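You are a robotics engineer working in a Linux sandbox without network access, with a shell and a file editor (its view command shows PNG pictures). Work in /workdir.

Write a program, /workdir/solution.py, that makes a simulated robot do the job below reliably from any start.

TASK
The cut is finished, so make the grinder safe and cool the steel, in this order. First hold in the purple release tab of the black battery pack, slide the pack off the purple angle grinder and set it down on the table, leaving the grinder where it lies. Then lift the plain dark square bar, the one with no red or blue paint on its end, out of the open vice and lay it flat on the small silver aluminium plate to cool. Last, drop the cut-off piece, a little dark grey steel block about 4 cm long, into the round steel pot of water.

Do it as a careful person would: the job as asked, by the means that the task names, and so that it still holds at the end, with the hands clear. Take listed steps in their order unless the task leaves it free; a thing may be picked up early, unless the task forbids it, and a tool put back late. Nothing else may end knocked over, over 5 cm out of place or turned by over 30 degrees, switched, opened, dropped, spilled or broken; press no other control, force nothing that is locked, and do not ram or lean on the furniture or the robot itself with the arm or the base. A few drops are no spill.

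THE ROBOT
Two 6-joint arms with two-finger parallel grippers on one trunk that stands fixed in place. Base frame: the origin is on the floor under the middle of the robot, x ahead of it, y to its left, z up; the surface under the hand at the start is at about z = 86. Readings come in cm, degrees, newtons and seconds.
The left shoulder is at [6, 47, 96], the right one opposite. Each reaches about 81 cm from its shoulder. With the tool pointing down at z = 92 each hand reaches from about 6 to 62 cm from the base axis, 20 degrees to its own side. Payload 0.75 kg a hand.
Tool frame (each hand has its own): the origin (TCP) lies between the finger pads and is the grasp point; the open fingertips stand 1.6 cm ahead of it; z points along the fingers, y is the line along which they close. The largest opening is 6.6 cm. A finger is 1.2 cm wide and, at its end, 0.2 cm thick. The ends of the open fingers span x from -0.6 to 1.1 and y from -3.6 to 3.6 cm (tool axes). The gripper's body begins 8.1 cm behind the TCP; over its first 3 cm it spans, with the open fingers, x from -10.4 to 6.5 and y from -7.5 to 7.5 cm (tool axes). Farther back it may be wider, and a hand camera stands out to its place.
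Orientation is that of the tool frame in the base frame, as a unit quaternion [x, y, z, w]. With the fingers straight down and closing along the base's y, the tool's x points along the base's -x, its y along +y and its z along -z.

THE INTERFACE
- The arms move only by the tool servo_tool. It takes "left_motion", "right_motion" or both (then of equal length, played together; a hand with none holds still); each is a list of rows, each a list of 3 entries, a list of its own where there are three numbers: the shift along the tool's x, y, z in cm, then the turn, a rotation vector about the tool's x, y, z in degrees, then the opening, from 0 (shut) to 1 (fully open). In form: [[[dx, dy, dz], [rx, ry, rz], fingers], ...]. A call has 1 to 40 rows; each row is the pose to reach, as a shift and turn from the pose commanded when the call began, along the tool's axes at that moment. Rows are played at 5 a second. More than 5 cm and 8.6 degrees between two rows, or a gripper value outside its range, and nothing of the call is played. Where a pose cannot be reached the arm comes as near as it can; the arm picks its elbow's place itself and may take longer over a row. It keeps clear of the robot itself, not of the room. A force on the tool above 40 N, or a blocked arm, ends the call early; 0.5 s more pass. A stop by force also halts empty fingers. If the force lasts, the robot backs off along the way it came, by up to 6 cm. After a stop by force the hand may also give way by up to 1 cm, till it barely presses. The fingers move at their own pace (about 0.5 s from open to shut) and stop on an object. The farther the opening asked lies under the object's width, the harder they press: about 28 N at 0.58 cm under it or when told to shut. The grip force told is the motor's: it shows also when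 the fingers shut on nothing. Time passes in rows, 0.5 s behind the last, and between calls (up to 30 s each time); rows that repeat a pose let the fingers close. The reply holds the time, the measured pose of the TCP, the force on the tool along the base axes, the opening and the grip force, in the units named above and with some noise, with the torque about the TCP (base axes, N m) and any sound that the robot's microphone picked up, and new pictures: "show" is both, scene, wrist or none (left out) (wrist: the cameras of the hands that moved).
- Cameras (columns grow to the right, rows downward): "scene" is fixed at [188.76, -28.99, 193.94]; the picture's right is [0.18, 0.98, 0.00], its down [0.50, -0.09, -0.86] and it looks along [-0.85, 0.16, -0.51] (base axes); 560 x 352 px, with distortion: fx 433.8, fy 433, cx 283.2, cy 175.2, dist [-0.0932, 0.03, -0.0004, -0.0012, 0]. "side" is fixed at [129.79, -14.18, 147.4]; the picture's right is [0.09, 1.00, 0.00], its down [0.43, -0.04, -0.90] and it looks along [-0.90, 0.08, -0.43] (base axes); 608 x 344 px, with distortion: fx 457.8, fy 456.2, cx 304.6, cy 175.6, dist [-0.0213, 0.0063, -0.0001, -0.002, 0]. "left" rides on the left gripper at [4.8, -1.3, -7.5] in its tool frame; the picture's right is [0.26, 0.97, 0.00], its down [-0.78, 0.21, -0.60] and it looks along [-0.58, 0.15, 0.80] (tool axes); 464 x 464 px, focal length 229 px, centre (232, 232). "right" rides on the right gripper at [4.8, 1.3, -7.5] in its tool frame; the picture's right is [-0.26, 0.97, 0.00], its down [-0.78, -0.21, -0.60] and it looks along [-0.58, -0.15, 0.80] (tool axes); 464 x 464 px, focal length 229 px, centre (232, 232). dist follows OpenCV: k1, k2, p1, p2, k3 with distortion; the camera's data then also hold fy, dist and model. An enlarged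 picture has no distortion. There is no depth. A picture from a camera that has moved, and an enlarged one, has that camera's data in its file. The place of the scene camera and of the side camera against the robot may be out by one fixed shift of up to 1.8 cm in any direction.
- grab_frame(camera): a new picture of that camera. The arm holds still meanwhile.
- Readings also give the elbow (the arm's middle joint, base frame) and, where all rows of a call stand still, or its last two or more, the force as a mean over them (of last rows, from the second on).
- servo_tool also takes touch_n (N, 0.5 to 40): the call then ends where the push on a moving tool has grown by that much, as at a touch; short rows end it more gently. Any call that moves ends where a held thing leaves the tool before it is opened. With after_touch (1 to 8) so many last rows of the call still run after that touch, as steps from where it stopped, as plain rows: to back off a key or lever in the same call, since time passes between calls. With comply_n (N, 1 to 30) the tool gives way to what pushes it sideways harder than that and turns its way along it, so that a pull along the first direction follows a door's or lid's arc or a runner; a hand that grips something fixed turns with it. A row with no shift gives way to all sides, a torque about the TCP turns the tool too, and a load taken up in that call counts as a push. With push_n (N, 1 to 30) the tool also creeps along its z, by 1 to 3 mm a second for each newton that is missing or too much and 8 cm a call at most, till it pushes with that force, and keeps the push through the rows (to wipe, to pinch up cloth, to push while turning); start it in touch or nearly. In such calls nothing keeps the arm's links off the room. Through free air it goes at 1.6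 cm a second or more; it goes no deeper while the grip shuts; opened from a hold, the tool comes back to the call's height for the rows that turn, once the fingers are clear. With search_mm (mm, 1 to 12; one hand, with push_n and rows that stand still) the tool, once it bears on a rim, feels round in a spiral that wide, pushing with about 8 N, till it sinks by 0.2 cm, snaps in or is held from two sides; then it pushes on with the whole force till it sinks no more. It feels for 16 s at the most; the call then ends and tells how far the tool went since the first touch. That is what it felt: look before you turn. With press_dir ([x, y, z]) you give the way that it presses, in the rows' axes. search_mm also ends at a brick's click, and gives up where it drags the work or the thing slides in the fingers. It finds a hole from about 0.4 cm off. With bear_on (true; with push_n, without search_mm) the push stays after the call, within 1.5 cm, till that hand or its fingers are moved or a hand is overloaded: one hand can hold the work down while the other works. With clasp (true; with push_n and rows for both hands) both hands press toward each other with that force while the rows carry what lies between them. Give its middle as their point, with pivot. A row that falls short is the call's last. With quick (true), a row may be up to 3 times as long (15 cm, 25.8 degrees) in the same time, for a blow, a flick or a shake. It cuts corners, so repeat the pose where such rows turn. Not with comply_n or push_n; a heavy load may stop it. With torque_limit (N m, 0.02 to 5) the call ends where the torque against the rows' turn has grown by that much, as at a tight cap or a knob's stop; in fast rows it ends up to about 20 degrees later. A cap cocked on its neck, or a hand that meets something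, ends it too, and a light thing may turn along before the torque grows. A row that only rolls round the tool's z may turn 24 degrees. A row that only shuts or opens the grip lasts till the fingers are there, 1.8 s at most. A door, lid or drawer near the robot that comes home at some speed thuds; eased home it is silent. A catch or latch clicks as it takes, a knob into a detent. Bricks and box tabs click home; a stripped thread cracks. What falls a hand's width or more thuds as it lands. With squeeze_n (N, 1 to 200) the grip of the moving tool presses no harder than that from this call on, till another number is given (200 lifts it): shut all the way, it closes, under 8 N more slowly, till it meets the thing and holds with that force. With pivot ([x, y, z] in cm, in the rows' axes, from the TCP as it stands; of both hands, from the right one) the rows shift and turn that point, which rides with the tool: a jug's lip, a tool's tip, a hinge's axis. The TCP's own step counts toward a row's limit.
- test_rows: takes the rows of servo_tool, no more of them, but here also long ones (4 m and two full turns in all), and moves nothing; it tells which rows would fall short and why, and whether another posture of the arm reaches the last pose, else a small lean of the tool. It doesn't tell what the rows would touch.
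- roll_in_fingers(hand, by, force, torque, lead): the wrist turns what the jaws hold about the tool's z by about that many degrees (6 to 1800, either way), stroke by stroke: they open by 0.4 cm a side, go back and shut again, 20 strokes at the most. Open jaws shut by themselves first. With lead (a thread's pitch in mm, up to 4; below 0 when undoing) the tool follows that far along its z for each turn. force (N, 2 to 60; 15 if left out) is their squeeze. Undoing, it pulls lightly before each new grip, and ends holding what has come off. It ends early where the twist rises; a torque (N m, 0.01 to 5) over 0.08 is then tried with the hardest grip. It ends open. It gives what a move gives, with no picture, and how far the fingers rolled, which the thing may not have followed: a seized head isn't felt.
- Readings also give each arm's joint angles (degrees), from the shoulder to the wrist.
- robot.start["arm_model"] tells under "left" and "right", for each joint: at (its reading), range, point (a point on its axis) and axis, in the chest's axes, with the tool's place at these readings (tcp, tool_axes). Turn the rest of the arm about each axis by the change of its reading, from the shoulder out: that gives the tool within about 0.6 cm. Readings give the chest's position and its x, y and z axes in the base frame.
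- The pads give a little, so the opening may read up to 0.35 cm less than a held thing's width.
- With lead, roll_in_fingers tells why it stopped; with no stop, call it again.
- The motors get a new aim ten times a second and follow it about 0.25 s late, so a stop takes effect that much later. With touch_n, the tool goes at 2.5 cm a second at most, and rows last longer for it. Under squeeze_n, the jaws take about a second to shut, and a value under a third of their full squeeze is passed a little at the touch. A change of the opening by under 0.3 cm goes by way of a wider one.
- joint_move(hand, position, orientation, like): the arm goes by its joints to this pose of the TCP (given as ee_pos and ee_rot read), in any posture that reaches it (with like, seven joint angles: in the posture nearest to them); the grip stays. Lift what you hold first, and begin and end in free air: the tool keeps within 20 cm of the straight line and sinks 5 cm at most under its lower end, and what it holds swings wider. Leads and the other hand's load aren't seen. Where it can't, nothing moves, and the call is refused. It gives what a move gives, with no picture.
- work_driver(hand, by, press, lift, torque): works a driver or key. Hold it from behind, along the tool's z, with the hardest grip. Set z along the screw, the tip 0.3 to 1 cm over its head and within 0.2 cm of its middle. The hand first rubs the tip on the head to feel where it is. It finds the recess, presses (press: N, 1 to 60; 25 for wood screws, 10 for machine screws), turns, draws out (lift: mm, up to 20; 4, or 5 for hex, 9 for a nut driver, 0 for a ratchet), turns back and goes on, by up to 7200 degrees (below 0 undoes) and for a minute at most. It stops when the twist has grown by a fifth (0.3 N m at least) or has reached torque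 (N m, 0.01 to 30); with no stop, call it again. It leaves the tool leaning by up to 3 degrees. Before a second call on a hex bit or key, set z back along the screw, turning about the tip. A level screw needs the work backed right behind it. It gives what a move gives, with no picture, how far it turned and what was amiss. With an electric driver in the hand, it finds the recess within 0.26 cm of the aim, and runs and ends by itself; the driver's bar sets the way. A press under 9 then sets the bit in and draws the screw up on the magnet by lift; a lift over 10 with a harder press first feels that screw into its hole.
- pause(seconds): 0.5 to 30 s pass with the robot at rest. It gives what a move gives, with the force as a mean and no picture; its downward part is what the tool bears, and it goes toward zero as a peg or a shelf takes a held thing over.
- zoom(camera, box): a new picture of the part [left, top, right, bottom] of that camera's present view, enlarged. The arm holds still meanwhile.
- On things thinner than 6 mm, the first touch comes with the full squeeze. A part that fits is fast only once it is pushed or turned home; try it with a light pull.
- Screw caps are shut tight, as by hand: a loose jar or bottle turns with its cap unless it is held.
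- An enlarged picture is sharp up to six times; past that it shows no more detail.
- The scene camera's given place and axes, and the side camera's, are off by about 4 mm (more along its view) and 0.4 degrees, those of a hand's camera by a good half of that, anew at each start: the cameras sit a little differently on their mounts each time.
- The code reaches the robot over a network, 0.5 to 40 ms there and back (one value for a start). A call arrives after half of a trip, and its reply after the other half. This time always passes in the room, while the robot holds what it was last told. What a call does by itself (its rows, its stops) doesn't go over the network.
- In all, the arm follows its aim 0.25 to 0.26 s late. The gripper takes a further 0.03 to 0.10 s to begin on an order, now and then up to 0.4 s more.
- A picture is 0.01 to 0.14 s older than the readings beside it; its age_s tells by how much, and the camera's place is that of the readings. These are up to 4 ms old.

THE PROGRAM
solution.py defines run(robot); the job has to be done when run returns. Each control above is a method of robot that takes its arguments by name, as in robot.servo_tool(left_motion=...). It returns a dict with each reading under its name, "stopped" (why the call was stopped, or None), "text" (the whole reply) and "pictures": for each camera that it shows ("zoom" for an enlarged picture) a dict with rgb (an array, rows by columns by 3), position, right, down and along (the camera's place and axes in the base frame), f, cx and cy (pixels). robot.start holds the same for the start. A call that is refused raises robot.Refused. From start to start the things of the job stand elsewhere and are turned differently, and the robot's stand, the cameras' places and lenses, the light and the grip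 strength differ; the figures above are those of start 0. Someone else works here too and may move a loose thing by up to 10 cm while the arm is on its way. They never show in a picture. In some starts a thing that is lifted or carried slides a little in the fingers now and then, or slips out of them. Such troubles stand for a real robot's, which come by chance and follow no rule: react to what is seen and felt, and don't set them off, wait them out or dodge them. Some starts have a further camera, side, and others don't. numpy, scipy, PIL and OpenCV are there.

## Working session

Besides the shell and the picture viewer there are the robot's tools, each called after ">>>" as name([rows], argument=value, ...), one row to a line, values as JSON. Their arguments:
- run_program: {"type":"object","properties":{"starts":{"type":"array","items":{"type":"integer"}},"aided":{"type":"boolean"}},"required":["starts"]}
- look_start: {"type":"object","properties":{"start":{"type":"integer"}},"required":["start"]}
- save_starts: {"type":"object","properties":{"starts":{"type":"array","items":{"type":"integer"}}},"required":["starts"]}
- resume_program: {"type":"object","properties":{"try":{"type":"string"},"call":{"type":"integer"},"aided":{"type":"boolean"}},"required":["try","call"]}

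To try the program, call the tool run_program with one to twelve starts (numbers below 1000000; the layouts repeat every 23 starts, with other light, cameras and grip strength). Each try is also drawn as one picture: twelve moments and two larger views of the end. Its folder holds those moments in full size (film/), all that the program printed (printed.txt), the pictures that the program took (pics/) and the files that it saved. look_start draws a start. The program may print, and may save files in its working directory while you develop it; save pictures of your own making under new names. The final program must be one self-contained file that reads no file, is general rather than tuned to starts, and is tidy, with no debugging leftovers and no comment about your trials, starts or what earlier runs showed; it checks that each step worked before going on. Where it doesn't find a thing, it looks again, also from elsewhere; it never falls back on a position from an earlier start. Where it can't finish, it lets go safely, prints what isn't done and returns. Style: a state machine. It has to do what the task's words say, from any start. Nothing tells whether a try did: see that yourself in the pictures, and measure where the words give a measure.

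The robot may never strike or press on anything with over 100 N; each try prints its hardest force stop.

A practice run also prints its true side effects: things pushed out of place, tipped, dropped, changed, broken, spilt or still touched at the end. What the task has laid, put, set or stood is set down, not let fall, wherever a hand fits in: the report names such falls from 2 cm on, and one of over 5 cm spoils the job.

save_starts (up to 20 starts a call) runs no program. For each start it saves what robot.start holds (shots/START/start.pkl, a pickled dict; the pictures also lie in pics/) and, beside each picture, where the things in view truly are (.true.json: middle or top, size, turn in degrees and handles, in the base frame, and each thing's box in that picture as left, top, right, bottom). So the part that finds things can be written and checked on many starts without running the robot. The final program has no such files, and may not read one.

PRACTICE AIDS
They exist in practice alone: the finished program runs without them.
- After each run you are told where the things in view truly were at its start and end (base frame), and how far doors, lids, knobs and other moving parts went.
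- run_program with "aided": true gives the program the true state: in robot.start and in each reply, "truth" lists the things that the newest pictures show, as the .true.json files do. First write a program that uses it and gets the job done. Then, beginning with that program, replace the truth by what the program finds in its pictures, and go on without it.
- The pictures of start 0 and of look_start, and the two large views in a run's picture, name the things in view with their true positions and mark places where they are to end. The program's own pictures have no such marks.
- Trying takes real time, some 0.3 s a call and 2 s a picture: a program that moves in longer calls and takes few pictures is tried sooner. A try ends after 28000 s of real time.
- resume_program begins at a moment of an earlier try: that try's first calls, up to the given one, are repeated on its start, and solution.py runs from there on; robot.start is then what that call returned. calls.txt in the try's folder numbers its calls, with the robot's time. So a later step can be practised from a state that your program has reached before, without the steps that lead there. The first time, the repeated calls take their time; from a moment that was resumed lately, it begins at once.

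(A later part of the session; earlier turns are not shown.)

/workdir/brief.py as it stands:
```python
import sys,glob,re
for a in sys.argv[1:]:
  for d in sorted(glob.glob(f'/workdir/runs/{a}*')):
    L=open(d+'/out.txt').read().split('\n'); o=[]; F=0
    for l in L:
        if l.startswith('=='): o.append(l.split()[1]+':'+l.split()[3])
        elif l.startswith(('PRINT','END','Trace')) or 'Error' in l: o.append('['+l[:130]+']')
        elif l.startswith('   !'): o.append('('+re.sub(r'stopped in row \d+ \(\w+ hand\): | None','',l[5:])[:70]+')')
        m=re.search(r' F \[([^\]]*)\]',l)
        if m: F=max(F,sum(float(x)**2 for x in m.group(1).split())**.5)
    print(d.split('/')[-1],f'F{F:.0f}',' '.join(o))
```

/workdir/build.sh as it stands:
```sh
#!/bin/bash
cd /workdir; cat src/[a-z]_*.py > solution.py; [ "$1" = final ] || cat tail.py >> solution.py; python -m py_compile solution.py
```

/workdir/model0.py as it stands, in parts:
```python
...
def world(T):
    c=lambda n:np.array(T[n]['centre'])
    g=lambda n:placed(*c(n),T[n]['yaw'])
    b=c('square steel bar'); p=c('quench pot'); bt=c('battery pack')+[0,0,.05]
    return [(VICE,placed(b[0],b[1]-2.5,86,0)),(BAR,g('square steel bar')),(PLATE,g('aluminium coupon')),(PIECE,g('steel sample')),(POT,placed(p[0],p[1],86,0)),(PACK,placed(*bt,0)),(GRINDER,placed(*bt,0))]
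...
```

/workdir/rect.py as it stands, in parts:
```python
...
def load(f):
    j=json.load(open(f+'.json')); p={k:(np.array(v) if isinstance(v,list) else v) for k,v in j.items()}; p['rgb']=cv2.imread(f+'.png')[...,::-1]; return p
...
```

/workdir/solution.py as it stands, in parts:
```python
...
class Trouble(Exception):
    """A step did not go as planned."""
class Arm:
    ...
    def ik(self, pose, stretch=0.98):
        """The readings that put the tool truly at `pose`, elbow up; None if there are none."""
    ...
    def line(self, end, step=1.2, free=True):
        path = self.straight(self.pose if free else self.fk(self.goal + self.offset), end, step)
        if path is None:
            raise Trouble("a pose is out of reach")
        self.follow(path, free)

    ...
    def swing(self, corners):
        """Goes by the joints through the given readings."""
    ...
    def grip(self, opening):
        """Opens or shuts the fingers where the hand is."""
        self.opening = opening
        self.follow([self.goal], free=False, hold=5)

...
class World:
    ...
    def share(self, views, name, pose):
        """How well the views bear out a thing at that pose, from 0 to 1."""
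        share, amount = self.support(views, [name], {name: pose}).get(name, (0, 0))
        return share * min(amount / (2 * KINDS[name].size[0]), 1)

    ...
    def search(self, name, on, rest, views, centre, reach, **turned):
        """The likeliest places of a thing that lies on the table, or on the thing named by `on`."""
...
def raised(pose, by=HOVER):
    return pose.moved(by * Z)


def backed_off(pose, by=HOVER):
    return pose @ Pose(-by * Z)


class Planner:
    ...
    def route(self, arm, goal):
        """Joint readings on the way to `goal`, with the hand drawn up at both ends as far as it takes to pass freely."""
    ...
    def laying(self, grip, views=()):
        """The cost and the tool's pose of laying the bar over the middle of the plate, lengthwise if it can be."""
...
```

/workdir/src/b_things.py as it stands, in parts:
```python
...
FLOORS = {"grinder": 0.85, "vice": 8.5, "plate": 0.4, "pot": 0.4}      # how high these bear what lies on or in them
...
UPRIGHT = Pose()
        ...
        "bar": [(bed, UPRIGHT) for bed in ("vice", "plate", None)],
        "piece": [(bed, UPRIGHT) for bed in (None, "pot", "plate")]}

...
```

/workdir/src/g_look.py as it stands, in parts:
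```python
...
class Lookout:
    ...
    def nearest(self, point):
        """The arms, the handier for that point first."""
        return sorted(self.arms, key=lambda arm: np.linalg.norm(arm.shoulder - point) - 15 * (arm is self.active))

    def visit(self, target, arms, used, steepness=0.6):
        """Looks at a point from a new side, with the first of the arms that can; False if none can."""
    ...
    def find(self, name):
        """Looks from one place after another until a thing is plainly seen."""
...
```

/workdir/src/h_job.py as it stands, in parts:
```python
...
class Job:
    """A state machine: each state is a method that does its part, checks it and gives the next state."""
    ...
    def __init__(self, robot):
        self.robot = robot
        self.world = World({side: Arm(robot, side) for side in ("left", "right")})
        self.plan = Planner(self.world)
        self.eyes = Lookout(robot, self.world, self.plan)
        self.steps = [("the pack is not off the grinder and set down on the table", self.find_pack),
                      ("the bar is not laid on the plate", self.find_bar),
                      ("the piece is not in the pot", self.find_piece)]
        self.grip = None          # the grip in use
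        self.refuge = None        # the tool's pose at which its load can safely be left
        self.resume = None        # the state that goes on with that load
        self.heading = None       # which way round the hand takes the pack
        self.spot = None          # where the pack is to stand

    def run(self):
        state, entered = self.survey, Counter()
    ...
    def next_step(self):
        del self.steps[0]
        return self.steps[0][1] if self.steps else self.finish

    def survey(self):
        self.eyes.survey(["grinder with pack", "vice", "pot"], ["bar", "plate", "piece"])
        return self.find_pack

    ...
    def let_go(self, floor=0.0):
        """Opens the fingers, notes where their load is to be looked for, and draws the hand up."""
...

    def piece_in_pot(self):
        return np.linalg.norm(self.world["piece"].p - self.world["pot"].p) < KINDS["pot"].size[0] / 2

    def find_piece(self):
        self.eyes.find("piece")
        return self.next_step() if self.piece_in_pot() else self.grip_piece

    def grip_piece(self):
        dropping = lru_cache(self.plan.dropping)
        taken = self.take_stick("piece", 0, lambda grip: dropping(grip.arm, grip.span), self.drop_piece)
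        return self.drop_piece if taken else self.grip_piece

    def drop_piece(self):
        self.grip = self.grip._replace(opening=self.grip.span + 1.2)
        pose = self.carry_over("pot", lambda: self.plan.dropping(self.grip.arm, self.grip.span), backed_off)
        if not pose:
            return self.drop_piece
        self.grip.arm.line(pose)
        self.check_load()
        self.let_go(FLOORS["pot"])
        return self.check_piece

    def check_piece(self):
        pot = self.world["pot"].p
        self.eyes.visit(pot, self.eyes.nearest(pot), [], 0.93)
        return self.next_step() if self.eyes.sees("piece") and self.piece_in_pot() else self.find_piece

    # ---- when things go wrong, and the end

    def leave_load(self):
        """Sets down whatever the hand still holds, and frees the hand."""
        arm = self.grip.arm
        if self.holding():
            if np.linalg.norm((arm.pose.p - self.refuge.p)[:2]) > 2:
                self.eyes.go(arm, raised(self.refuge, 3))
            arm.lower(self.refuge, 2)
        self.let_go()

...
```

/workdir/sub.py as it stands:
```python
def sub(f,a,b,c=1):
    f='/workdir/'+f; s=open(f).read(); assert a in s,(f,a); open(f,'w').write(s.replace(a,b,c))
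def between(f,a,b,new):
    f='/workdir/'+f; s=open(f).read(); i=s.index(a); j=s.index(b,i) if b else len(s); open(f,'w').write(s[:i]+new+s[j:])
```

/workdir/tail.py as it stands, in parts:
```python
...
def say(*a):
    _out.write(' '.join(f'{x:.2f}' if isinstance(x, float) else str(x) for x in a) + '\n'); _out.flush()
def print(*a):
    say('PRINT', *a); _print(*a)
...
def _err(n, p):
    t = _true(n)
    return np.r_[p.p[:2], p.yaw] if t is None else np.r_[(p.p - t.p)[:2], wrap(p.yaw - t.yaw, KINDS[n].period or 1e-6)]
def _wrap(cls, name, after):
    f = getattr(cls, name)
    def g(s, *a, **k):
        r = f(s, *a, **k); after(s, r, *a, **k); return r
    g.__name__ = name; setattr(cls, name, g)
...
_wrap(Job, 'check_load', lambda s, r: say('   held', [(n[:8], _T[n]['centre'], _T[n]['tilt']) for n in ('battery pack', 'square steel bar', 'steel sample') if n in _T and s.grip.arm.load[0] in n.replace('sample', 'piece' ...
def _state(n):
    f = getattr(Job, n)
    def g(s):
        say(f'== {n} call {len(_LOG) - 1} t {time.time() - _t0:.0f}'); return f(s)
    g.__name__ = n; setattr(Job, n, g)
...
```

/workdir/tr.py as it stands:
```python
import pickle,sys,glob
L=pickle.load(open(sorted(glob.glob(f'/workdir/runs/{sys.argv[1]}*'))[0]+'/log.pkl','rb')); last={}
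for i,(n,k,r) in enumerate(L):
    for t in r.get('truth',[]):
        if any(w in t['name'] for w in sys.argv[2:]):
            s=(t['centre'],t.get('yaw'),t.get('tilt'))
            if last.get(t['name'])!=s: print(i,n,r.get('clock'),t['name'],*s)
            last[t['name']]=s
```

>>> run_program(starts=[46,48,57,62,65,66,67,49], aided=true)

```text
start 46: the program ran to its end; ended at 282 s after 124 calls; force stops 0; side effects: none; picture: runs/031_start46/film.png
truly, at the start (base frame, cm): angle grinder middle [52.4, -34.7, 90.8], turned 0.0 degrees; square steel bar middle [47.6, -7.5, 95.1], turned 90.0 degrees; aluminium coupon middle [39.6, 24.0, 86.2], turned 44.0 degrees; steel sample middle [34.1, 8.0, 86.6], turned -49.0 degrees; quench pot middle [33.0, -10.0, 92.5], turned 90.0 degrees; battery release tab middle [35.5, -30.5, 96.2], turned to -0.0 degrees (shut 0.0, open 14.0); battery pack middle [38.3, -30.5, 92.1], turned 0.0 degrees; ear defenders middle [40.0, 60.0, 90.1], turned 90.0 degrees; grinder switch middle [54.6, -33.9, 89.6], slid to 0.0 (shut 0.0, open 1.2); vice jaw middle [54.0, -10.0, 92.5], slid to 3.0 (shut 0.0, open 3.2); cut-off disc middle [65.4, -30.5, 94.3], turned to 0.0 degrees (shut 0.0, open 360.0)
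truly, at the end (base frame, cm): angle grinder middle [52.9, -34.6, 90.8], turned 0.0 degrees; square steel bar middle [38.8, 24.2, 87.0], turned 46.0 degrees; aluminium coupon middle [39.0, 24.4, 86.2], turned 46.0 degrees; steel sample middle [34.7, -13.1, 87.0], turned -63.0 degrees; quench pot middle [33.0, -10.0, 92.5], turned 90.0 degrees; battery release tab middle [32.9, -41.8, 95.3], turned to -0.0 degrees (shut 0.0, open 14.0); battery pack middle [35.7, -41.8, 91.2], turned 0.0 degrees; ear defenders middle [40.0, 60.0, 90.1], turned 90.0 degrees; grinder switch middle [55.1, -33.9, 89.6], slid to 0.0 (shut 0.0, open 1.2)
truly, parts that move: battery release tab turns from 0 (shut) to 14 (open) degrees: -0 at the start, -0 to 14 on the way, -0 at the end; grinder switch slides from 0 (shut) to 12 (open) mm: 0 at the start, 0 to 0 on the way, 0 at the end; vice jaw slides from 0 (shut) to 32 (open) mm: 30 at the start, 30 to 30 on the way, 30 at the end; cut-off disc turns from 0 (shut) to 360 (open) degrees: 0 at the start, 0 to 0 on the way, -0 at the end; vice screw handle turns from 0 (shut) to 2880 (open) degrees: 2700 at the start, 2700 to 2700 on the way, 2700 at the end

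start 48: the program ran to its end; ended at 263 s after 115 calls; force stops 0; side effects: none; picture: runs/031_start48/film.png
truly, at the start (base frame, cm): angle grinder middle [52.4, -29.7, 90.8], turned 0.0 degrees; square steel bar middle [47.6, -2.5, 95.1], turned 90.0 degrees; aluminium coupon middle [42.8, 28.5, 86.2], turned -66.0 degrees; steel sample middle [39.0, 14.8, 86.6], turned 155.0 degrees; quench pot middle [33.0, -5.0, 92.5], turned 90.0 degrees; battery release tab middle [35.5, -25.5, 96.2], turned to -0.0 degrees (shut 0.0, open 14.0); battery pack middle [38.3, -25.5, 92.1], turned 0.0 degrees; ear defenders middle [40.0, 65.0, 90.1], turned 90.0 degrees; vice jaw middle [54.0, -5.0, 92.5], slid to 3.0 (shut 0.0, open 3.2); grinder switch middle [54.6, -28.9, 89.6], slid to 0.0 (shut 0.0, open 1.2); cut-off disc middle [65.4, -25.5, 94.3], turned to 0.0 degrees (shut 0.0, open 360.0)
truly, at the end (base frame, cm): angle grinder middle [52.9, -29.6, 90.8], turned 0.0 degrees; square steel bar middle [42.9, 28.3, 87.0], turned 115.0 degrees; aluminium coupon middle [43.1, 28.3, 86.2], turned -66.0 degrees; steel sample middle [33.5, -6.2, 87.0], turned 9.0 degrees; quench pot middle [33.0, -5.0, 92.5], turned 90.0 degrees; battery release tab middle [33.7, -37.3, 95.3], turned to -0.0 degrees (shut 0.0, open 14.0); battery pack middle [36.4, -37.3, 91.2], turned 0.0 degrees; ear defenders middle [40.0, 65.0, 90.1], turned 90.0 degrees
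truly, parts that move: battery release tab turns from 0 (shut) to 14 (open) degrees: -0 at the start, -0 to 14 on the way, -0 at the end; vice jaw slides from 0 (shut) to 32 (open) mm: 30 at the start, 30 to 30 on the way, 30 at the end; grinder switch slides from 0 (shut) to 12 (open) mm: 0 at the start, 0 to 0 on the way, 0 at the end; cut-off disc turns from 0 (shut) to 360 (open) degrees: 0 at the start, 0 to 0 on the way, -0 at the end; vice screw handle turns from 0 (shut) to 2880 (open) degrees: 2700 at the start, 2700 to 2700 on the way, 2700 at the end

start 57: the program ran to its end; ended at 335 s after 149 calls; force stops 0; side effects: none; picture: runs/031_start57/film.png
truly, at the start (base frame, cm): angle grinder middle [52.4, -24.7, 90.8], turned 0.0 degrees; square steel bar middle [47.6, 2.5, 95.1], turned 90.0 degrees; aluminium coupon middle [52.6, 30.9, 86.2], turned 92.0 degrees; steel sample middle [43.9, 9.5, 86.6], turned -50.0 degrees; quench pot middle [33.0, 0.0, 92.5], turned 90.0 degrees; battery release tab middle [35.5, -20.5, 96.2], turned to -0.0 degrees (shut 0.0, open 14.0); battery pack middle [38.3, -20.5, 92.1], turned 0.0 degrees; vice jaw middle [54.0, 0.0, 92.5], slid to 3.0 (shut 0.0, open 3.2); ear defenders middle [40.0, 70.0, 90.1], turned 90.0 degrees
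truly, at the end (base frame, cm): angle grinder middle [53.1, -24.7, 90.8], turned 0.0 degrees; square steel bar middle [52.2, 30.8, 87.0], turned 93.0 degrees; aluminium coupon middle [52.1, 30.7, 86.2], turned 94.0 degrees; steel sample middle [32.8, -1.6, 87.0], turned -104.0 degrees; quench pot middle [33.0, 0.0, 92.5], turned 90.0 degrees; battery release tab middle [34.2, -32.5, 95.3], turned to -0.0 degrees (shut 0.0, open 14.0); battery pack middle [37.0, -32.4, 91.2], turned 2.0 degrees; ear defenders middle [40.0, 70.0, 90.1], turned 90.0 degrees
truly, parts that move: battery release tab turns from 0 (shut) to 14 (open) degrees: -0 at the start, -0 to 14 on the way, -0 at the end; vice jaw slides from 0 (shut) to 32 (open) mm: 30 at the start, 30 to 30 on the way, 30 at the end; grinder switch slides from 0 (shut) to 12 (open) mm: 0 at the start, 0 to 0 on the way, 0 at the end; cut-off disc turns from 0 (shut) to 360 (open) degrees: 0 at the start, 0 to 0 on the way, -0 at the end; vice screw handle turns from 0 (shut) to 2880 (open) degrees: 2700 at the start, 2700 to 2700 on the way, 2700 at the end
free_pack: the pack does not come free

start 62: the program ran to its end; ended at 286 s after 107 calls; force stops 0; side effects: none; picture: runs/031_start62/film.png
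truly, at the start (base frame, cm): angle grinder middle [52.4, -19.7, 90.8], turned 0.0 degrees; square steel bar middle [47.6, 7.5, 95.1], turned 90.0 degrees; aluminium coupon middle [45.1, 37.1, 86.2], turned -103.0 degrees; steel sample middle [29.2, 22.2, 86.6], turned -120.0 degrees; quench pot middle [33.0, 5.0, 92.5], turned 90.0 degrees; battery release tab middle [35.5, -15.5, 96.2], turned to -0.0 degrees (shut 0.0, open 14.0); vice jaw middle [54.0, 5.0, 92.5], slid to 3.0 (shut 0.0, open 3.2); battery pack middle [38.3, -15.5, 92.1], turned 0.0 degrees
truly, at the end (base frame, cm): angle grinder middle [52.8, -19.6, 90.8], turned 0.0 degrees; square steel bar middle [45.3, 36.9, 87.0], turned 77.0 degrees; aluminium coupon middle [45.1, 37.0, 86.2], turned -103.0 degrees; steel sample middle [33.0, 4.4, 87.0], turned -152.0 degrees; quench pot middle [33.0, 5.0, 92.5], turned 90.0 degrees; battery release tab middle [34.2, -27.4, 95.3], turned to -0.0 degrees (shut 0.0, open 14.0); battery pack middle [36.9, -27.4, 91.2], turned 0.0 degrees; ear defenders middle [40.0, 75.0, 90.1], turned 90.0 degrees
truly, parts that move: battery release tab turns from 0 (shut) to 14 (open) degrees: -0 at the start, -0 to 14 on the way, -0 at the end; vice jaw slides from 0 (shut) to 32 (open) mm: 30 at the start, 30 to 30 on the way, 30 at the end; grinder switch slides from 0 (shut) to 12 (open) mm: 0 at the start, 0 to 0 on the way, 0 at the end; cut-off disc turns from 0 (shut) to 360 (open) degrees: 0 at the start, 0 to 0 on the way, -0 at the end; vice screw handle turns from 0 (shut) to 2880 (open) degrees: 2700 at the start, 2700 to 2700 on the way, 2700 at the end

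start 65: the program ran to its end; ended at 287 s after 125 calls; force stops 0; side effects: none; picture: runs/031_start65/film.png
truly, at the start (base frame, cm): angle grinder middle [57.4, -29.7, 90.8], turned 0.0 degrees; square steel bar middle [52.6, -2.5, 95.1], turned 90.0 degrees; aluminium coupon middle [59.6, 20.8, 86.2], turned 173.0 degrees; steel sample middle [49.1, 9.5, 86.6], turned -138.0 degrees; quench pot middle [38.0, -5.0, 92.5], turned 90.0 degrees; battery release tab middle [40.5, -25.5, 96.2], turned to -0.0 degrees (shut 0.0, open 14.0); battery pack middle [43.3, -25.5, 92.1], turned 0.0 degrees; ear defenders middle [45.0, 65.0, 90.1], turned 90.0 degrees; vice jaw middle [59.0, -5.0, 92.5], slid to 3.0 (shut 0.0, open 3.2)
truly, at the end (base frame, cm): angle grinder middle [57.8, -29.6, 90.8], turned 0.0 degrees; square steel bar middle [60.0, 21.1, 87.0], turned 172.0 degrees; aluminium coupon middle [59.7, 21.4, 86.2], turned 171.0 degrees; steel sample middle [40.5, -8.7, 87.0], turned -157.0 degrees; quench pot middle [38.0, -5.0, 92.5], turned 90.0 degrees; battery release tab middle [36.9, -36.8, 95.3], turned to -0.0 degrees (shut 0.0, open 14.0); battery pack middle [39.7, -36.9, 91.2], turned -1.0 degrees; ear defenders middle [45.0, 65.0, 90.1], turned 90.0 degrees
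truly, parts that move: battery release tab turns from 0 (shut) to 14 (open) degrees: -0 at the start, -0 to 14 on the way, -0 at the end; vice jaw slides from 0 (shut) to 32 (open) mm: 30 at the start, 30 to 30 on the way, 30 at the end; grinder switch slides from 0 (shut) to 12 (open) mm: 0 at the start, 0 to 0 on the way, 0 at the end; cut-off disc turns from 0 (shut) to 360 (open) degrees: 0 at the start, 0 to 0 on the way, -0 at the end; vice screw handle turns from 0 (shut) to 2880 (open) degrees: 2700 at the start, 2700 to 2700 on the way, 2700 at the end

start 66: the program ran to its end; ended at 246 s after 114 calls; force stops 0; side effects: none; picture: runs/031_start66/film.png
truly, at the start (base frame, cm): angle grinder middle [52.4, -19.7, 90.8], turned 0.0 degrees; square steel bar middle [47.6, 7.5, 95.1], turned 90.0 degrees; aluminium coupon middle [43.6, 31.0, 86.2], turned 127.0 degrees; steel sample middle [35.4, 15.7, 86.6], turned -70.0 degrees; quench pot middle [33.0, 5.0, 92.5], turned 90.0 degrees; battery release tab middle [35.5, -15.5, 96.2], turned to -0.0 degrees (shut 0.0, open 14.0); vice jaw middle [54.0, 5.0, 92.5], slid to 3.0 (shut 0.0, open 3.2); battery pack middle [38.3, -15.5, 92.1], turned 0.0 degrees
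truly, at the end (base frame, cm): angle grinder middle [52.5, -19.7, 90.8], turned 0.0 degrees; square steel bar middle [43.6, 30.8, 87.0], turned 127.0 degrees; aluminium coupon middle [44.0, 30.9, 86.2], turned 127.0 degrees; steel sample middle [34.6, 5.9, 87.0], turned -148.0 degrees; quench pot middle [33.0, 5.0, 92.5], turned 90.0 degrees; battery release tab middle [35.0, -27.8, 95.3], turned to -0.0 degrees (shut 0.0, open 14.0); battery pack middle [37.8, -27.8, 91.2], turned 0.0 degrees; ear defenders middle [40.0, 75.0, 90.1], turned 90.0 degrees
truly, parts that move: battery release tab turns from 0 (shut) to 14 (open) degrees: -0 at the start, -0 to 14 on the way, -0 at the end; vice jaw slides from 0 (shut) to 32 (open) mm: 30 at the start, 30 to 30 on the way, 30 at the end; cut-off disc turns from 0 (shut) to 360 (open) degrees: 0 at the start, 0 to 0 on the way, -0 at the end; vice screw handle turns from 0 (shut) to 2880 (open) degrees: 2700 at the start, 2700 to 2700 on the way, 2700 at the end; grinder switch slides from 0 (shut) to 12 (open) mm: 0 at the start, 0 to 0 on the way, 0 at the end

start 67: the program ran to its end; ended at 283 s after 122 calls; force stops 0; side effects: none; picture: runs/031_start67/film.png
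truly, at the start (base frame, cm): angle grinder middle [52.4, -34.7, 90.8], turned 0.0 degrees; square steel bar middle [47.6, -7.5, 95.1], turned 90.0 degrees; aluminium coupon middle [55.7, 25.1, 86.2], turned -6.0 degrees; steel sample middle [33.0, 0.0, 86.6], turned 162.0 degrees; quench pot middle [33.0, -10.0, 92.5], turned 90.0 degrees; battery release tab middle [35.5, -30.5, 96.2], turned to -0.0 degrees (shut 0.0, open 14.0); battery pack middle [38.3, -30.5, 92.1], turned 0.0 degrees; ear defenders middle [40.0, 60.0, 90.1], turned 90.0 degrees; vice jaw middle [54.0, -10.0, 92.5], slid to 3.0 (shut 0.0, open 3.2); cut-off disc middle [65.4, -30.5, 94.3], turned to 0.0 degrees (shut 0.0, open 360.0)
truly, at the end (base frame, cm): angle grinder middle [53.0, -34.6, 90.8], turned 0.0 degrees; square steel bar middle [55.7, 24.9, 87.0], turned -172.0 degrees; aluminium coupon middle [55.8, 25.0, 86.2], turned -6.0 degrees; steel sample middle [33.0, -7.5, 87.0], turned 92.0 degrees; quench pot middle [33.0, -10.0, 92.5], turned 90.0 degrees; battery release tab middle [36.9, -42.2, 95.3], turned to -0.0 degrees (shut 0.0, open 14.0); battery pack middle [39.7, -42.2, 91.2], turned 0.0 degrees; ear defenders middle [40.0, 60.0, 90.1], turned 90.0 degrees
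truly, parts that move: battery release tab turns from 0 (shut) to 14 (open) degrees: -0 at the start, -0 to 14 on the way, -0 at the end; vice jaw slides from 0 (shut) to 32 (open) mm: 30 at the start, 30 to 30 on the way, 30 at the end; cut-off disc turns from 0 (shut) to 360 (open) degrees: 0 at the start, 0 to 0 on the way, 0 at the end; vice screw handle turns from 0 (shut) to 2880 (open) degrees: 2700 at the start, 2700 to 2700 on the way, 2700 at the end; grinder switch slides from 0 (shut) to 12 (open) mm: 0 at the start, 0 to 0 on the way, 0 at the end

start 49: the program ran to its end; ended at 294 s after 140 calls; force stops 0; side effects: none; picture: runs/031_start49/film.png
truly, at the start (base frame, cm): angle grinder middle [52.4, -24.7, 90.8], turned 0.0 degrees; square steel bar middle [47.6, 2.5, 95.1], turned 90.0 degrees; aluminium coupon middle [38.4, 27.3, 86.2], turned 172.0 degrees; steel sample middle [38.4, 10.5, 86.6], turned 120.0 degrees; quench pot middle [33.0, 0.0, 92.5], turned 90.0 degrees; battery release tab middle [35.5, -20.5, 96.2], turned to -0.0 degrees (shut 0.0, open 14.0); battery pack middle [38.3, -20.5, 92.1], turned 0.0 degrees; grinder switch middle [54.6, -23.9, 89.6], slid to 0.0 (shut 0.0, open 1.2); ear defenders middle [40.0, 70.0, 90.1], turned 90.0 degrees; vice jaw middle [54.0, 0.0, 92.5], slid to 3.0 (shut 0.0, open 3.2); cut-off disc middle [65.4, -20.5, 94.3], turned to 0.0 degrees (shut 0.0, open 360.0)
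truly, at the end (base frame, cm): angle grinder middle [53.0, -24.6, 90.8], turned 0.0 degrees; square steel bar middle [38.4, 27.6, 87.0], turned 37.0 degrees; aluminium coupon middle [38.0, 27.8, 86.2], turned 175.0 degrees; steel sample middle [32.9, 1.2, 87.0], turned -95.0 degrees; quench pot middle [33.0, 0.0, 92.5], turned 90.0 degrees; battery release tab middle [33.1, -31.8, 95.3], turned to -0.0 degrees (shut 0.0, open 14.0); battery pack middle [35.8, -31.8, 91.2], turned 0.0 degrees; ear defenders middle [40.0, 70.0, 90.1], turned 90.0 degrees
truly, parts that move: battery release tab turns from 0 (shut) to 14 (open) degrees: -0 at the start, -0 to 14 on the way, -0 at the end; grinder switch slides from 0 (shut) to 12 (open) mm: 0 at the start, 0 to 0 on the way, 0 at the end; vice jaw slides from 0 (shut) to 32 (open) mm: 30 at the start, 30 to 30 on the way, 30 at the end; cut-off disc turns from 0 (shut) to 360 (open) degrees: 0 at the start, 0 to 0 on the way, -0 at the end; vice screw handle turns from 0 (shut) to 2880 (open) degrees: 2700 at the start, 2700 to 2700 on the way, 2700 at the end
drop_piece: stopped in row 9 (left hand): the held thing left the tool; the commanded pose is now the measured one
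```

```bash
cd /workdir; python brief.py 031
```

```text
031_start46 F32 survey:0 find_pack:4 plan_pack:6 grip_pack:14 (25 click) free_pack:25 (28 pop) slide_pack:28 set_pack:33 check_pack:44 find_bar:46 grip_bar:48 lay_bar:66 check_bar:83 find_piece:91 grip_piece:91 drop_piece:102 check_piece:115 finish:122 [END t 591]
031_start48 F25 survey:0 find_pack:4 plan_pack:6 grip_pack:15 (25 click) free_pack:25 (28 pop) slide_pack:28 set_pack:33 check_pack:44 find_bar:46 grip_bar:48 lay_bar:63 check_bar:81 find_piece:83 grip_piece:83 drop_piece:93 check_piece:106 finish:113 [END t 545]
031_start49 F26 survey:0 find_pack:4 plan_pack:6 grip_pack:14 (24 click) free_pack:24 (27 pop) slide_pack:27 set_pack:32 check_pack:41 find_bar:43 grip_bar:45 lay_bar:64 check_bar:83 find_piece:91 grip_piece:91 drop_piece:102 (105 the held thing left the tool; the commanded pose is now the measur) [PRINT drop_piece: stopped in row 9 (left hand): the held thing left the tool; the commanded pose is now the measured one] recover:105 find_piece:106 grip_piece:108 drop_piece:119 check_piece:133 finish:138 [END t 603]
031_start57 F28 survey:0 find_pack:4 plan_pack:6 grip_pack:15 (24 click) free_pack:24 [PRINT free_pack: the pack does not come free] recover:34 find_pack:40 check_pack:40 plan_pack:46 grip_pack:46 (57 click) free_pack:57 (60 pop) slide_pack:60 set_pack:65 check_pack:74 find_bar:76 grip_bar:78 lay_bar:97 check_bar:113 find_piece:121 grip_piece:121 drop_piece:129 check_piece:142 finish:147 [END t 709]
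031_start62 F28 survey:0 find_pack:4 plan_pack:6 grip_pack:12 (23 click) free_pack:23 (26 pop) slide_pack:26 set_pack:31 check_pack:40 find_bar:42 grip_bar:44 lay_bar:59 check_bar:76 find_piece:78 grip_piece:78 drop_piece:87 check_piece:101 finish:105 [END t 671]
031_start65 F35 survey:0 find_pack:4 plan_pack:6 grip_pack:10 (22 click) free_pack:22 (25 pop) slide_pack:25 set_pack:30 check_pack:39 find_bar:41 grip_bar:43 lay_bar:61 check_bar:80 find_piece:88 grip_piece:88 drop_piece:97 check_piece:110 find_piece:117 finish:123 [END t 600]
031_start66 F28 survey:0 find_pack:4 plan_pack:6 grip_pack:12 (22 click) free_pack:22 (25 pop) slide_pack:25 set_pack:30 check_pack:41 find_bar:43 grip_bar:45 lay_bar:61 check_bar:79 find_piece:87 grip_piece:87 drop_piece:96 check_piece:108 finish:112 [END t 536]
031_start67 F33 survey:0 find_pack:4 plan_pack:6 grip_pack:14 (22 click) free_pack:22 (25 pop) slide_pack:25 set_pack:30 check_pack:39 find_bar:41 grip_bar:45 lay_bar:63 check_bar:81 find_piece:83 grip_piece:85 drop_piece:104 check_piece:116 finish:120 [END t 600]
```

```bash
cd /workdir && grep -n "== grip_pack call 15" -A62 runs/031_start57/out.txt | grep -v "view\|firm" | cut -c1-170; python tr.py 031_start57 tab grinder | grep -v switch | head -24; python tr.py 031_start49 sample; grep "grip 0" runs/031*/out.txt | awk '{printf "%s ",$NF} NR%3==0{print ""}'
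```

```text
25:== grip_pack call 15 t 224
26-   go right [ 36.79 -20.61 105.45] z [ 0.  0. -1.] q [ 40.   8.  80.   2.  88. -49.] err [-0.09 -0.04  0.08]
29-   sees grinder with pack True 0.83 [-1.3  -0.18  0.08]
31-      line 18 [ 36.72 -20.7  100.45] err [-0.06  0.07 -0.08] [-0.05  0.04  0.26] F [0.9 0.8 6.4] w 6.62
34-   sees grinder with pack True 0.84 [-1.29 -0.17  0.09]
36-      line 20 [ 36.73 -20.69  99.75] err [-0.07  0.09 -0.16] [ 0.   -0.02 -0.17] F [2.6 2.4 6.6] w 6.62
37-      line 21 [ 36.73 -20.69  99.75] err [0.05 0.05 0.04] [ 0.14 -0.04 -0.19] F [-11.   -7.8  -6.5] w 6.62
38-      line 22 [ 36.73 -20.69  97.45] err [ 0.08 -0.05 -0.24] [-0.23 -0.35  0.03] F [2.2 1.6 6.2] w 6.62
39-      line 23 [ 37.09 -20.69  96.13] err [ 0.13 -0.07  0.57] [ 0.39 -0.55  0.21] F [-12.7  -9.2   2.5] w 6.58
40-   ! 24 None click
41-      grip 0 5.50
42-== free_pack call 24 t 253
43-      line 25 [ 37.79 -20.69  95.93] err [-0.37  0.08  0.71] [ 0.21 -0.31  0.17] F [-22.2 -10.9   5.3] w 5.48
44-      line 26 [ 37.9  -20.69  96.06] err [-0.15  0.17  0.62] [ 0.86 -0.3   0.01] F [-14.9  -3.8   4.5] w 5.55
45-      line 27 [ 38.02 -20.69  96.19] err [0.   0.21 0.68] [ 0.57 -0.7   0.03] F [-15.9  -7.2   3. ] w 5.63
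46-      line 28 [ 38.14 -20.69  96.31] err [-0.04  0.22  0.63] [ 0.59 -0.85  0.23] F [-18.1  -6.6   3.9] w 5.70
47-      line 29 [ 38.27 -20.69  96.43] err [-0.08  0.22  0.62] [ 0.31 -1.02  0.22] F [-18.7  -7.5   3.4] w 5.75
48-      line 30 [ 38.39 -20.69  95.93] err [-0.53  0.18  1.58] [ 1.07 -0.49  0.17] F [ 2.3  3.8 17.1] w 5.44
49-      line 31 [ 38.5  -20.69  96.06] err [-0.49  0.27  1.2 ] [ 0.74 -0.41  0.22] F [-23.8 -12.3   9.2] w 5.54
50-      line 32 [ 38.62 -20.68  96.19] err [-0.5   0.36  0.86] [ 0.51 -0.17  0.26] F [-22.8 -10.3   7.2] w 5.65
51-      line 33 [ 38.74 -20.68  96.31] err [-0.38  0.35  0.72] [ 0.43 -0.38  0.31] F [-22.2  -7.9   3.6] w 5.73
52-      line 34 [ 38.87 -20.68  96.43] err [-0.18  0.36  0.65] [ 0.46 -0.66  0.36] F [-18.9  -7.1   3.3] w 5.78
53-PRINT free_pack: the pack does not come free
54-== recover call 34 t 278
55-      line 35 [ 37.18 -20.74  97.69] err [ 0.46 -0.31 -0.08] [-0.09 -0.8   0.65] F [21.7 12.6  2.9] w 5.42
56-      line 36 [ 37.63 -21.05  97.26] err [0.03 0.02 0.32] [ 0.4  -0.57 -0.08] F [13.7  7.9 14.5] w 5.42
57-      line 37 [ 37.63 -21.05  96.91] err [ 0.04 -0.02  0.6 ] [ 0.65 -0.75 -0.25] F [12.5  6.9 19.2] w 5.40
58-      grip 6.60 6.61
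59-      line 40 [ 38.16 -21.18 102.17] err [-0.06 -0.01  0.04] [-0.24 -0.13 -0.37] F [-9.4 -5.  -7.1] w 6.61
60-   let go
61-== find_pack call 40 t 294
62-== check_pack call 40 t 294
66-   go right [ 36.79 -24.71 106.28] z [ 0.  0. -1.] q [ 35.   4.  84.   2.  88. -53.] err [ 0.05 -0.05  0.  ]
71-   leads pack 0.58[-1.28 -0.28 -0.09] 0.36[2.38 0.11 9.83] 0.35[   1.82    0.11 -178.97]
72-   sees pack True 0.77 [-1.26 -0.25  0.75]
75-== plan_pack call 46 t 372
76-== grip_pack call 46 t 372
77-   go right [ 37.26 -21.06 105.45] z [ 0.  0. -1.] q [ 39.   9.  80.   2.  87. -52.] err [-0.01  0.02  0.04]
80-   sees pack True 0.87 [-1.27 -0.26  0.59]
82-      line 49 [ 37.25 -21.06 100.45] err [-0.11  0.06 -0.15] [-0.06 -0.18  0.08] F [-1.6 -3.1  1. ] w 6.61
85-   sees pack True 0.85 [-1.27 -0.25  0.47]
87-      line 51 [ 37.25 -21.06  99.75] err [-0.16  0.19 -0.16] [ 0.08 -0.11  0.04] F [1.3 1.2 6.4] w 6.61
0 start 0.0 angle grinder [52.4, -24.7, 90.8] 0.0 0
0 start 0.0 battery release tab [35.5, -20.5, 96.2] None None
24 servo_tool 67.8 battery release tab [35.8, -20.5, 96.1] None None
25 servo_tool 69.1 angle grinder [52.6, -24.6, 90.8] 0.0 0
25 servo_tool 69.1 battery release tab [36.0, -20.4, 96.1] None None
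26 servo_tool 70.7 angle grinder [52.8, -24.5, 90.8] 0.0 0
26 servo_tool 70.7 battery release tab [36.3, -20.2, 96.2] None None
27 servo_tool 72.2 angle grinder [52.9, -24.5, 90.8] 0.0 0
27 servo_tool 72.2 battery release tab [36.5, -20.2, 96.2] None None
28 servo_tool 73.7 angle grinder [52.9, -24.5, 90.8] -1.0 0
30 servo_tool 78.2 angle grinder [53.0, -24.5, 90.8] 0.0 0
30 servo_tool 78.2 battery release tab [36.4, -20.2, 96.1] None None
31 servo_tool 79.7 angle grinder [53.1, -24.5, 90.8] -1.0 0
31 servo_tool 79.7 battery release tab [36.5, -20.1, 96.1] None None
32 servo_tool 81.3 angle grinder [53.2, -24.5, 90.8] -1.0 0
32 servo_tool 81.3 battery release tab [36.6, -20.1, 96.1] None None
33 servo_tool 82.8 angle grinder [53.3, -24.4, 90.8] -1.0 0
33 servo_tool 82.8 battery release tab [36.7, -20.0, 96.2] None None
34 servo_tool 84.3 angle grinder [53.6, -24.4, 90.8] -1.0 0
34 servo_tool 84.3 battery release tab [37.0, -20.1, 96.2] None None
35 servo_tool 87.3 angle grinder [53.0, -24.8, 90.8] 1.0 0
35 servo_tool 87.3 battery release tab [36.3, -20.8, 96.1] None None
39 servo_tool 92.6 battery release tab [36.0, -20.8, 96.2] None None
57 servo_tool 149.1 angle grinder [52.9, -24.8, 90.8] 1.0 0
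0 start 0.0 steel sample [38.4, 10.5, 86.6] 120.0 0
100 servo_tool 217.0 steel sample [38.4, 10.4, 86.6] 119.0 1
101 servo_tool 219.3 steel sample [38.6, 10.6, 89.4] 120.0 0
102 servo_tool 221.0 steel sample [37.8, 12.3, 92.8] 120.0 1
105 servo_tool 225.9 steel sample [37.4, 10.0, 86.6] -84.0 0
117 servo_tool 248.1 steel sample [37.4, 9.9, 86.6] -84.0 0
118 servo_tool 250.5 steel sample [37.3, 10.0, 88.3] -83.0 0
119 servo_tool 252.2 steel sample [37.0, 12.4, 91.4] -83.0 0
122 servo_tool 260.5 steel sample [32.6, 3.2, 108.3] -89.0 18
123 servo_tool 262.2 steel sample [33.0, 2.2, 101.5] -90.0 23
127 servo_tool 267.4 steel sample [33.0, 1.7, 97.5] -90.0 24
131 servo_tool 271.2 steel sample [32.9, 1.0, 95.1] -90.0 23
132 servo_tool 272.9 steel sample [32.9, 1.2, 87.0] -95.0 0
5.47 1.17 1.06 
5.49 1.18 1.09 
5.49 1.14 1.10 
1.08 5.50 5.48 
1.16 1.08 5.49 
1.18 1.09 5.43 
1.16 3.89 5.49 
1.17 1.09 5.45 
1.16 1.10 
```

```bash
cd /workdir && grep -n "== check_piece" -A30 runs/031_start65/out.txt | cut -c1-190; for r in runs/031*; do python - $r <<'E'
import pickle,sys
L=pickle.load(open(sys.argv[1]+'/log.pkl','rb'))
g=[max(r.get('right_grip_force',0) for n,k,r in L), max(r.get('left_grip_force',0) for n,k,r in L)]
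print(sys.argv[1],g,list(L[0][2]['pictures']))
E
done
```

```text
191:== check_piece call 110 t 528
192-   raised [-0.11 -0.06  5.  ] [-0.01  0.11  4.99]
193-   go right [ 34.75  -6.4  111.25] z [ 0.3   0.17 -0.94] q [  59.   17.   59.  -12.   87. -152.] err [-0.15  0.26  0.51]
194-   view 48 call 117 scene vice 0.85/276 pot 0.82/110 grind 0.74/43 pack 0.80/15 bar 0.79/2
195-   view 49 call 117 side vice 0.88/279 pot 0.73/84 plate 0.88/19 grind 0.73/75
196-   view 50 call 117 right vice 0.70/41 pot 0.88/93 grind 0.75/29 bar 0.84/2 piece -0.10/9 [ 0.06 -0.26 -0.43  2.24 -1.56  0.06] 0.31
197-   firm piece False -0.10 0.00 [-1.82  3.4   7.1 ]
198-   leads piece 0.53[ -8.62   0.26 -78.01] 0.46[-5.8  10.1   6.28] 0.46[-8.34  7.28 37.01]
199-   sees piece True 0.00 [ -8.62   0.26 -78.01]
200-== find_piece call 117 t 559
201-   firm piece False 0.00 0.00 [ -8.62   0.26 -78.01]
202-   view 51 call 119 scene vice 0.87/200 pot 0.79/116 grind 0.76/41 pack 0.74/17
203-   view 52 call 119 side vice 0.87/257 pot 0.72/109 grind 0.77/90
204-   firm piece False 0.00 0.00 [ -8.62   0.26 -78.01]
205-   go right [ 28.75 -10.24 106.66] z [ 0.3   0.17 -0.94] q [  63.    3.   88.  -14.   74. -146.] err [0.22 0.2  0.21]
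206-   view 53 call 123 scene vice 0.87/200 pot 0.79/116 grind 0.77/41 pack 0.74/17
207-   view 54 call 123 side vice 0.87/257 pot 0.72/109 grind 0.78/90
208-   view 55 call 123 right pot 0.89/68 grind 0.91/14 piece 0.28/8 [ 0.14 -0.2  -0.63  2.44 -1.49  0.11] 0.33
209-   firm piece False 0.28 0.00 [ -7.08   0.72 -85.31]
210-   leads piece 0.56[ 2.94 -1.35 -4.44] 0.55[-6.98  9.73 41.98] 0.43[-5.36  9.45  1.27]
211-   sees piece True 0.24 [ 0.14 -1.07 -1.75]
212-== finish call 123 t 587
213-END t 600
runs/031_start46 [33.7, 33.5] ['scene', 'right', 'left', 'side']
runs/031_start48 [27.9, 27.7] ['scene', 'right', 'left', 'side']
runs/031_start49 [33.5, 33.5] ['scene', 'right', 'left', 'side']
runs/031_start57 [32.7, 32.4] ['scene', 'right', 'left', 'side']
runs/031_start62 [31.8, 31.5] ['scene', 'right', 'left', 'side']
runs/031_start65 [33.6, 33.6] ['scene', 'right', 'left', 'side']
runs/031_start66 [28.3, 28.6] ['scene', 'right', 'left', 'side']
runs/031_start67 [33.6, 33.5] ['scene', 'right', 'left', 'side']
```

```bash
cd /workdir && cat mont.py; python - <<'E'
import cv2,numpy as np,glob,re
ims=[cv2.imread(f'runs/031_start65/o{n:03d}.jpg') for n in (50,55)]
for s in (46,48,49,57,62,66):
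    fs=sorted(glob.glob(f'runs/031_start{s}/o[0-9]*.jpg')); ims.append(cv2.imread(fs[-1]))
ims=[cv2.resize(i[40:424,40:424],(384,384)) for i in ims]
cv2.imwrite('v/m.png',np.vstack([np.hstack(ims[:4]),np.hstack(ims[4:])]))
E
grep -A14 "== check_piece" runs/031*/out.txt | grep "leads\|sees" | cut -c1-150
```

```text
import sys,cv2,numpy as np
def mont(files,out,cols,scale=1.0):
    ims=[cv2.imread(f) if isinstance(f,str) else f for f in files]
    h=max(i.shape[0] for i in ims); w=max(i.shape[1] for i in ims)
    rows=(len(ims)+cols-1)//cols
    M=np.zeros((rows*h,cols*w,3),np.uint8)
    for k,i in enumerate(ims):
        M[k//cols*h:k//cols*h+i.shape[0],k%cols*w:k%cols*w+i.shape[1]]=i
    if scale!=1: M=cv2.resize(M,None,fx=scale,fy=scale,interpolation=cv2.INTER_CUBIC if scale>1 else cv2.INTER_AREA)
    cv2.imwrite(out,M)
if __name__=='__main__':
    mont(sys.argv[4:],sys.argv[1],int(sys.argv[2]),float(sys.argv[3]))
runs/031_start46/out.txt-   leads piece 0.52[ -4.83   8.4  -89.15] 0.46[-10.91  -2.66 -72.72] 0.45[  0.1    0.5  -18.42]
runs/031_start46/out.txt-   sees piece True 0.43 [ -4.66   8.21 -89.11]
runs/031_start48/out.txt-   leads piece 0.67[-0.35 -0.07 -1.85] 0.51[ 5.27 -3.71 40.29] 0.41[ -3.43  -4.65 -42.56]
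runs/031_start48/out.txt-   sees piece True 0.75 [0.18 0.01 0.82]
runs/031_start49/out.txt-   sees piece True 0.80 [ 0.54  0.4  -0.7 ]
runs/031_start57/out.txt-   leads piece 0.76[-0.54 -0.21 -1.  ] 0.56[-5.16 -3.49 62.56] 0.55[ 4.56  7.19 67.57]
runs/031_start57/out.txt-   sees piece True 0.92 [-0.61 -0.31 -0.44]
runs/031_start62/out.txt-   sees piece True 0.73 [0.53 0.39 0.04]
runs/031_start65/out.txt-   leads piece 0.53[ -8.62   0.26 -78.01] 0.46[-5.8  10.1   6.28] 0.46[-8.34  7.28 37.01]
runs/031_start65/out.txt-   sees piece True 0.00 [ -8.62   0.26 -78.01]
runs/031_start66/out.txt-   leads piece 0.49[  3.24   4.73 -67.73] 0.40[-1.58 -1.09  6.57] 0.33[-6.51  2.36  8.01]
runs/031_start66/out.txt-   sees piece True 0.15 [  1.14   3.8  -72.39]
runs/031_start67/out.txt-   leads piece 0.58[-0.21  0.1  -2.  ] 0.49[  5.59  -7.22 -38.43] 0.35[ 1.89  2.62 67.3 ]
runs/031_start67/out.txt-   sees piece True 0.81 [-0.23  0.18 -1.03]
```

View /workdir/v/m.png

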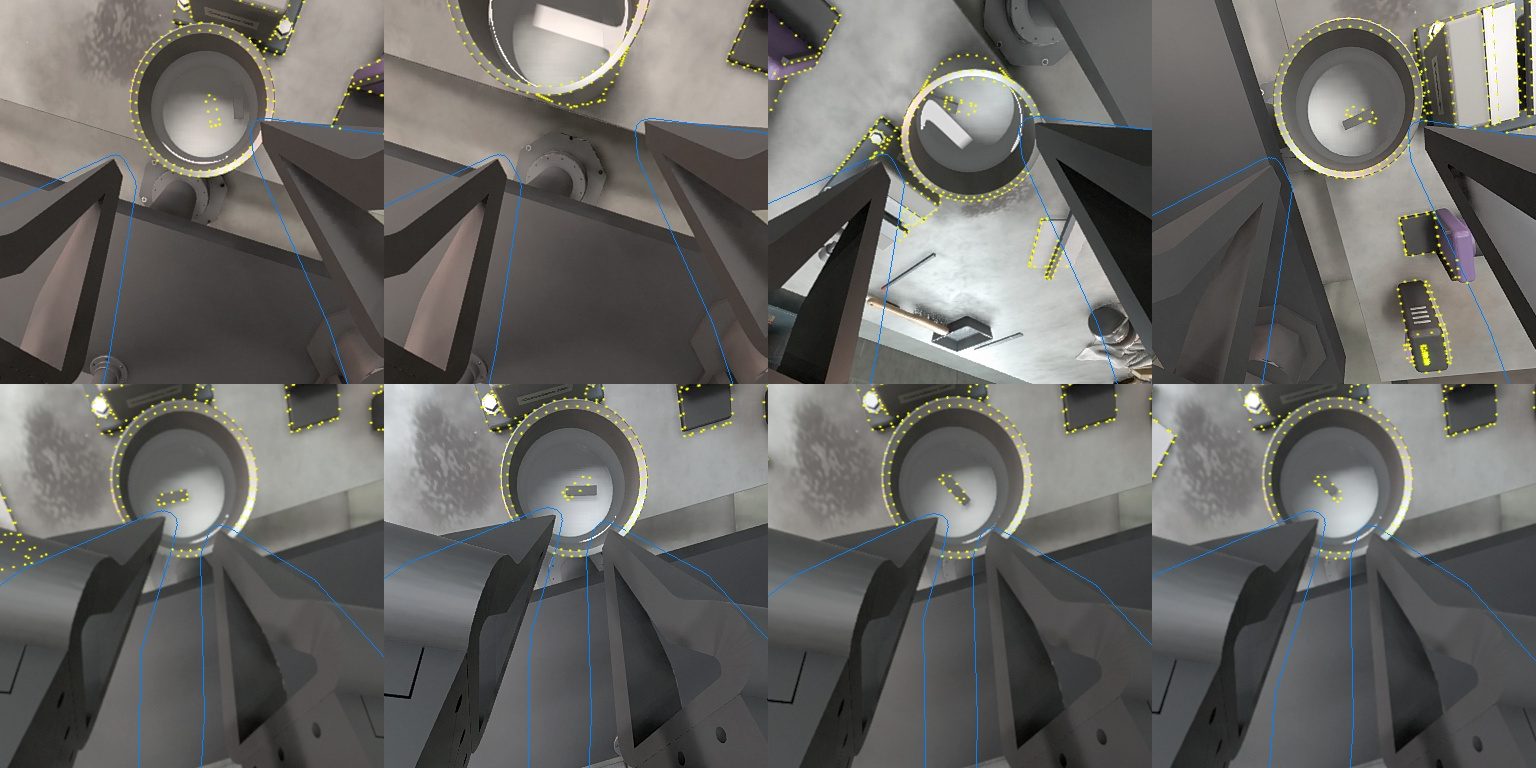

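```bash
cd /workdir && python - <<'E'
from sub import *
f='src/h_job.py'
between(f,'    def piece_in_pot(self):','    def grip_piece','''    def find_piece(self):
        if self.piece_carried:
            return self.check_piece
        self.eyes.find("piece")
        return self.grip_piece

''')
sub(f,'''        self.grip = self.grip._replace(opening=self.grip.span + 1.2)
''','''        self.grip, self.piece_carried = self.grip._replace(opening=self.grip.span + 1.2), True
''')
between(f,'    def check_piece(self):','    # ---- when things go wrong','''    def check_piece(self):
        if self.eyes.sees_in_pot("piece"):
            return self.next_step()
        self.eyes.find("piece")
        return self.grip_piece

''')
sub(f,'''        self.spot = None          # where the pack is to stand
''','''        self.spot = None          # where the pack is to stand
        self.piece_carried = False
''')
sub(f,'''        self.let_go(FLOORS["pot"])''','''        self.let_go()''')
sub('src/b_things.py','(None, "pot", "plate")','(None, "plate")')
sub('src/g_look.py','    def survey(self','''    def sees_in_pot(self, name):
        """Looks into the pot from several sides; two must agree, as a glint on the water can deceive one."""
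        used, views = [], []
        while len(views) < 4 and self.visit(self.world["pot"].p, self.nearest(self.world["pot"].p), used, 0.93):
            views.append(self.views[-1])
            for _, pose in self.world.search(name, "pot", UPRIGHT, views, self.world["pot"].p, 5):
                if sum(self.world.share([view], name, pose) > 0.4 for view in views) > 1:
                    return True
        return False

    def survey(self''')
sub('tail.py',"def _state(n):","""_wrap(World, 'search', lambda s, r, n, on, rest, views, *a, **k: on == 'pot' and say('   inpot', *[f'{x:.2f}{_err(n, p)}{np.array([s.share([v], n, p) for v in views])}' for x, p in r[:1] + [e for e in r if np.linalg.norm(e[1].p - r[0][1].p) > 2.5][:2]]))
def _state(n):""")
E
cat > hook1.py <<'E'
# dev: skip the pack, let the bar go at some moment of its carry
def _survey(s, f=Job.survey):
    f(s); del s.steps[0]; s.dropped = False; s.stage = int(s.robot.start['pictures']['scene']['rgb'].sum()) % 4
    say('STAGE', s.stage); return s.find_bar
_survey.__name__ = 'survey'; Job.survey = _survey
def _drop(s):
    s.dropped = True; arm = s.grip.arm; say('DROP at', arm.pose.p); arm.grip(2.2); arm.grip(0); raise Trouble('dev drop')
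def _lay(s, f=Job.lay_bar):
    if not s.dropped:
        arm = s.grip.arm
        if s.stage == 0: arm.line(backed_off(arm.pose, -4))
        if s.stage >= 2:
            _, pose = s.plan.laying(s.grip); way = s.plan.route(arm, arm.ik(raised(pose)))
            a, b = (way[0], way[1]) if len(way) > 1 else (arm.q, way[0])
            arm.swing([a, a + (b - a) * (0.2, 0.5)[s.stage - 2]])
        _drop(s)
    return f(s)
_lay.__name__ = 'lay_bar'; Job.lay_bar = _lay
Job.ATTEMPTS = 3
E
./build.sh; cat hook1.py >> solution.py; python -m py_compile solution.py
```

```text
(no output)
```

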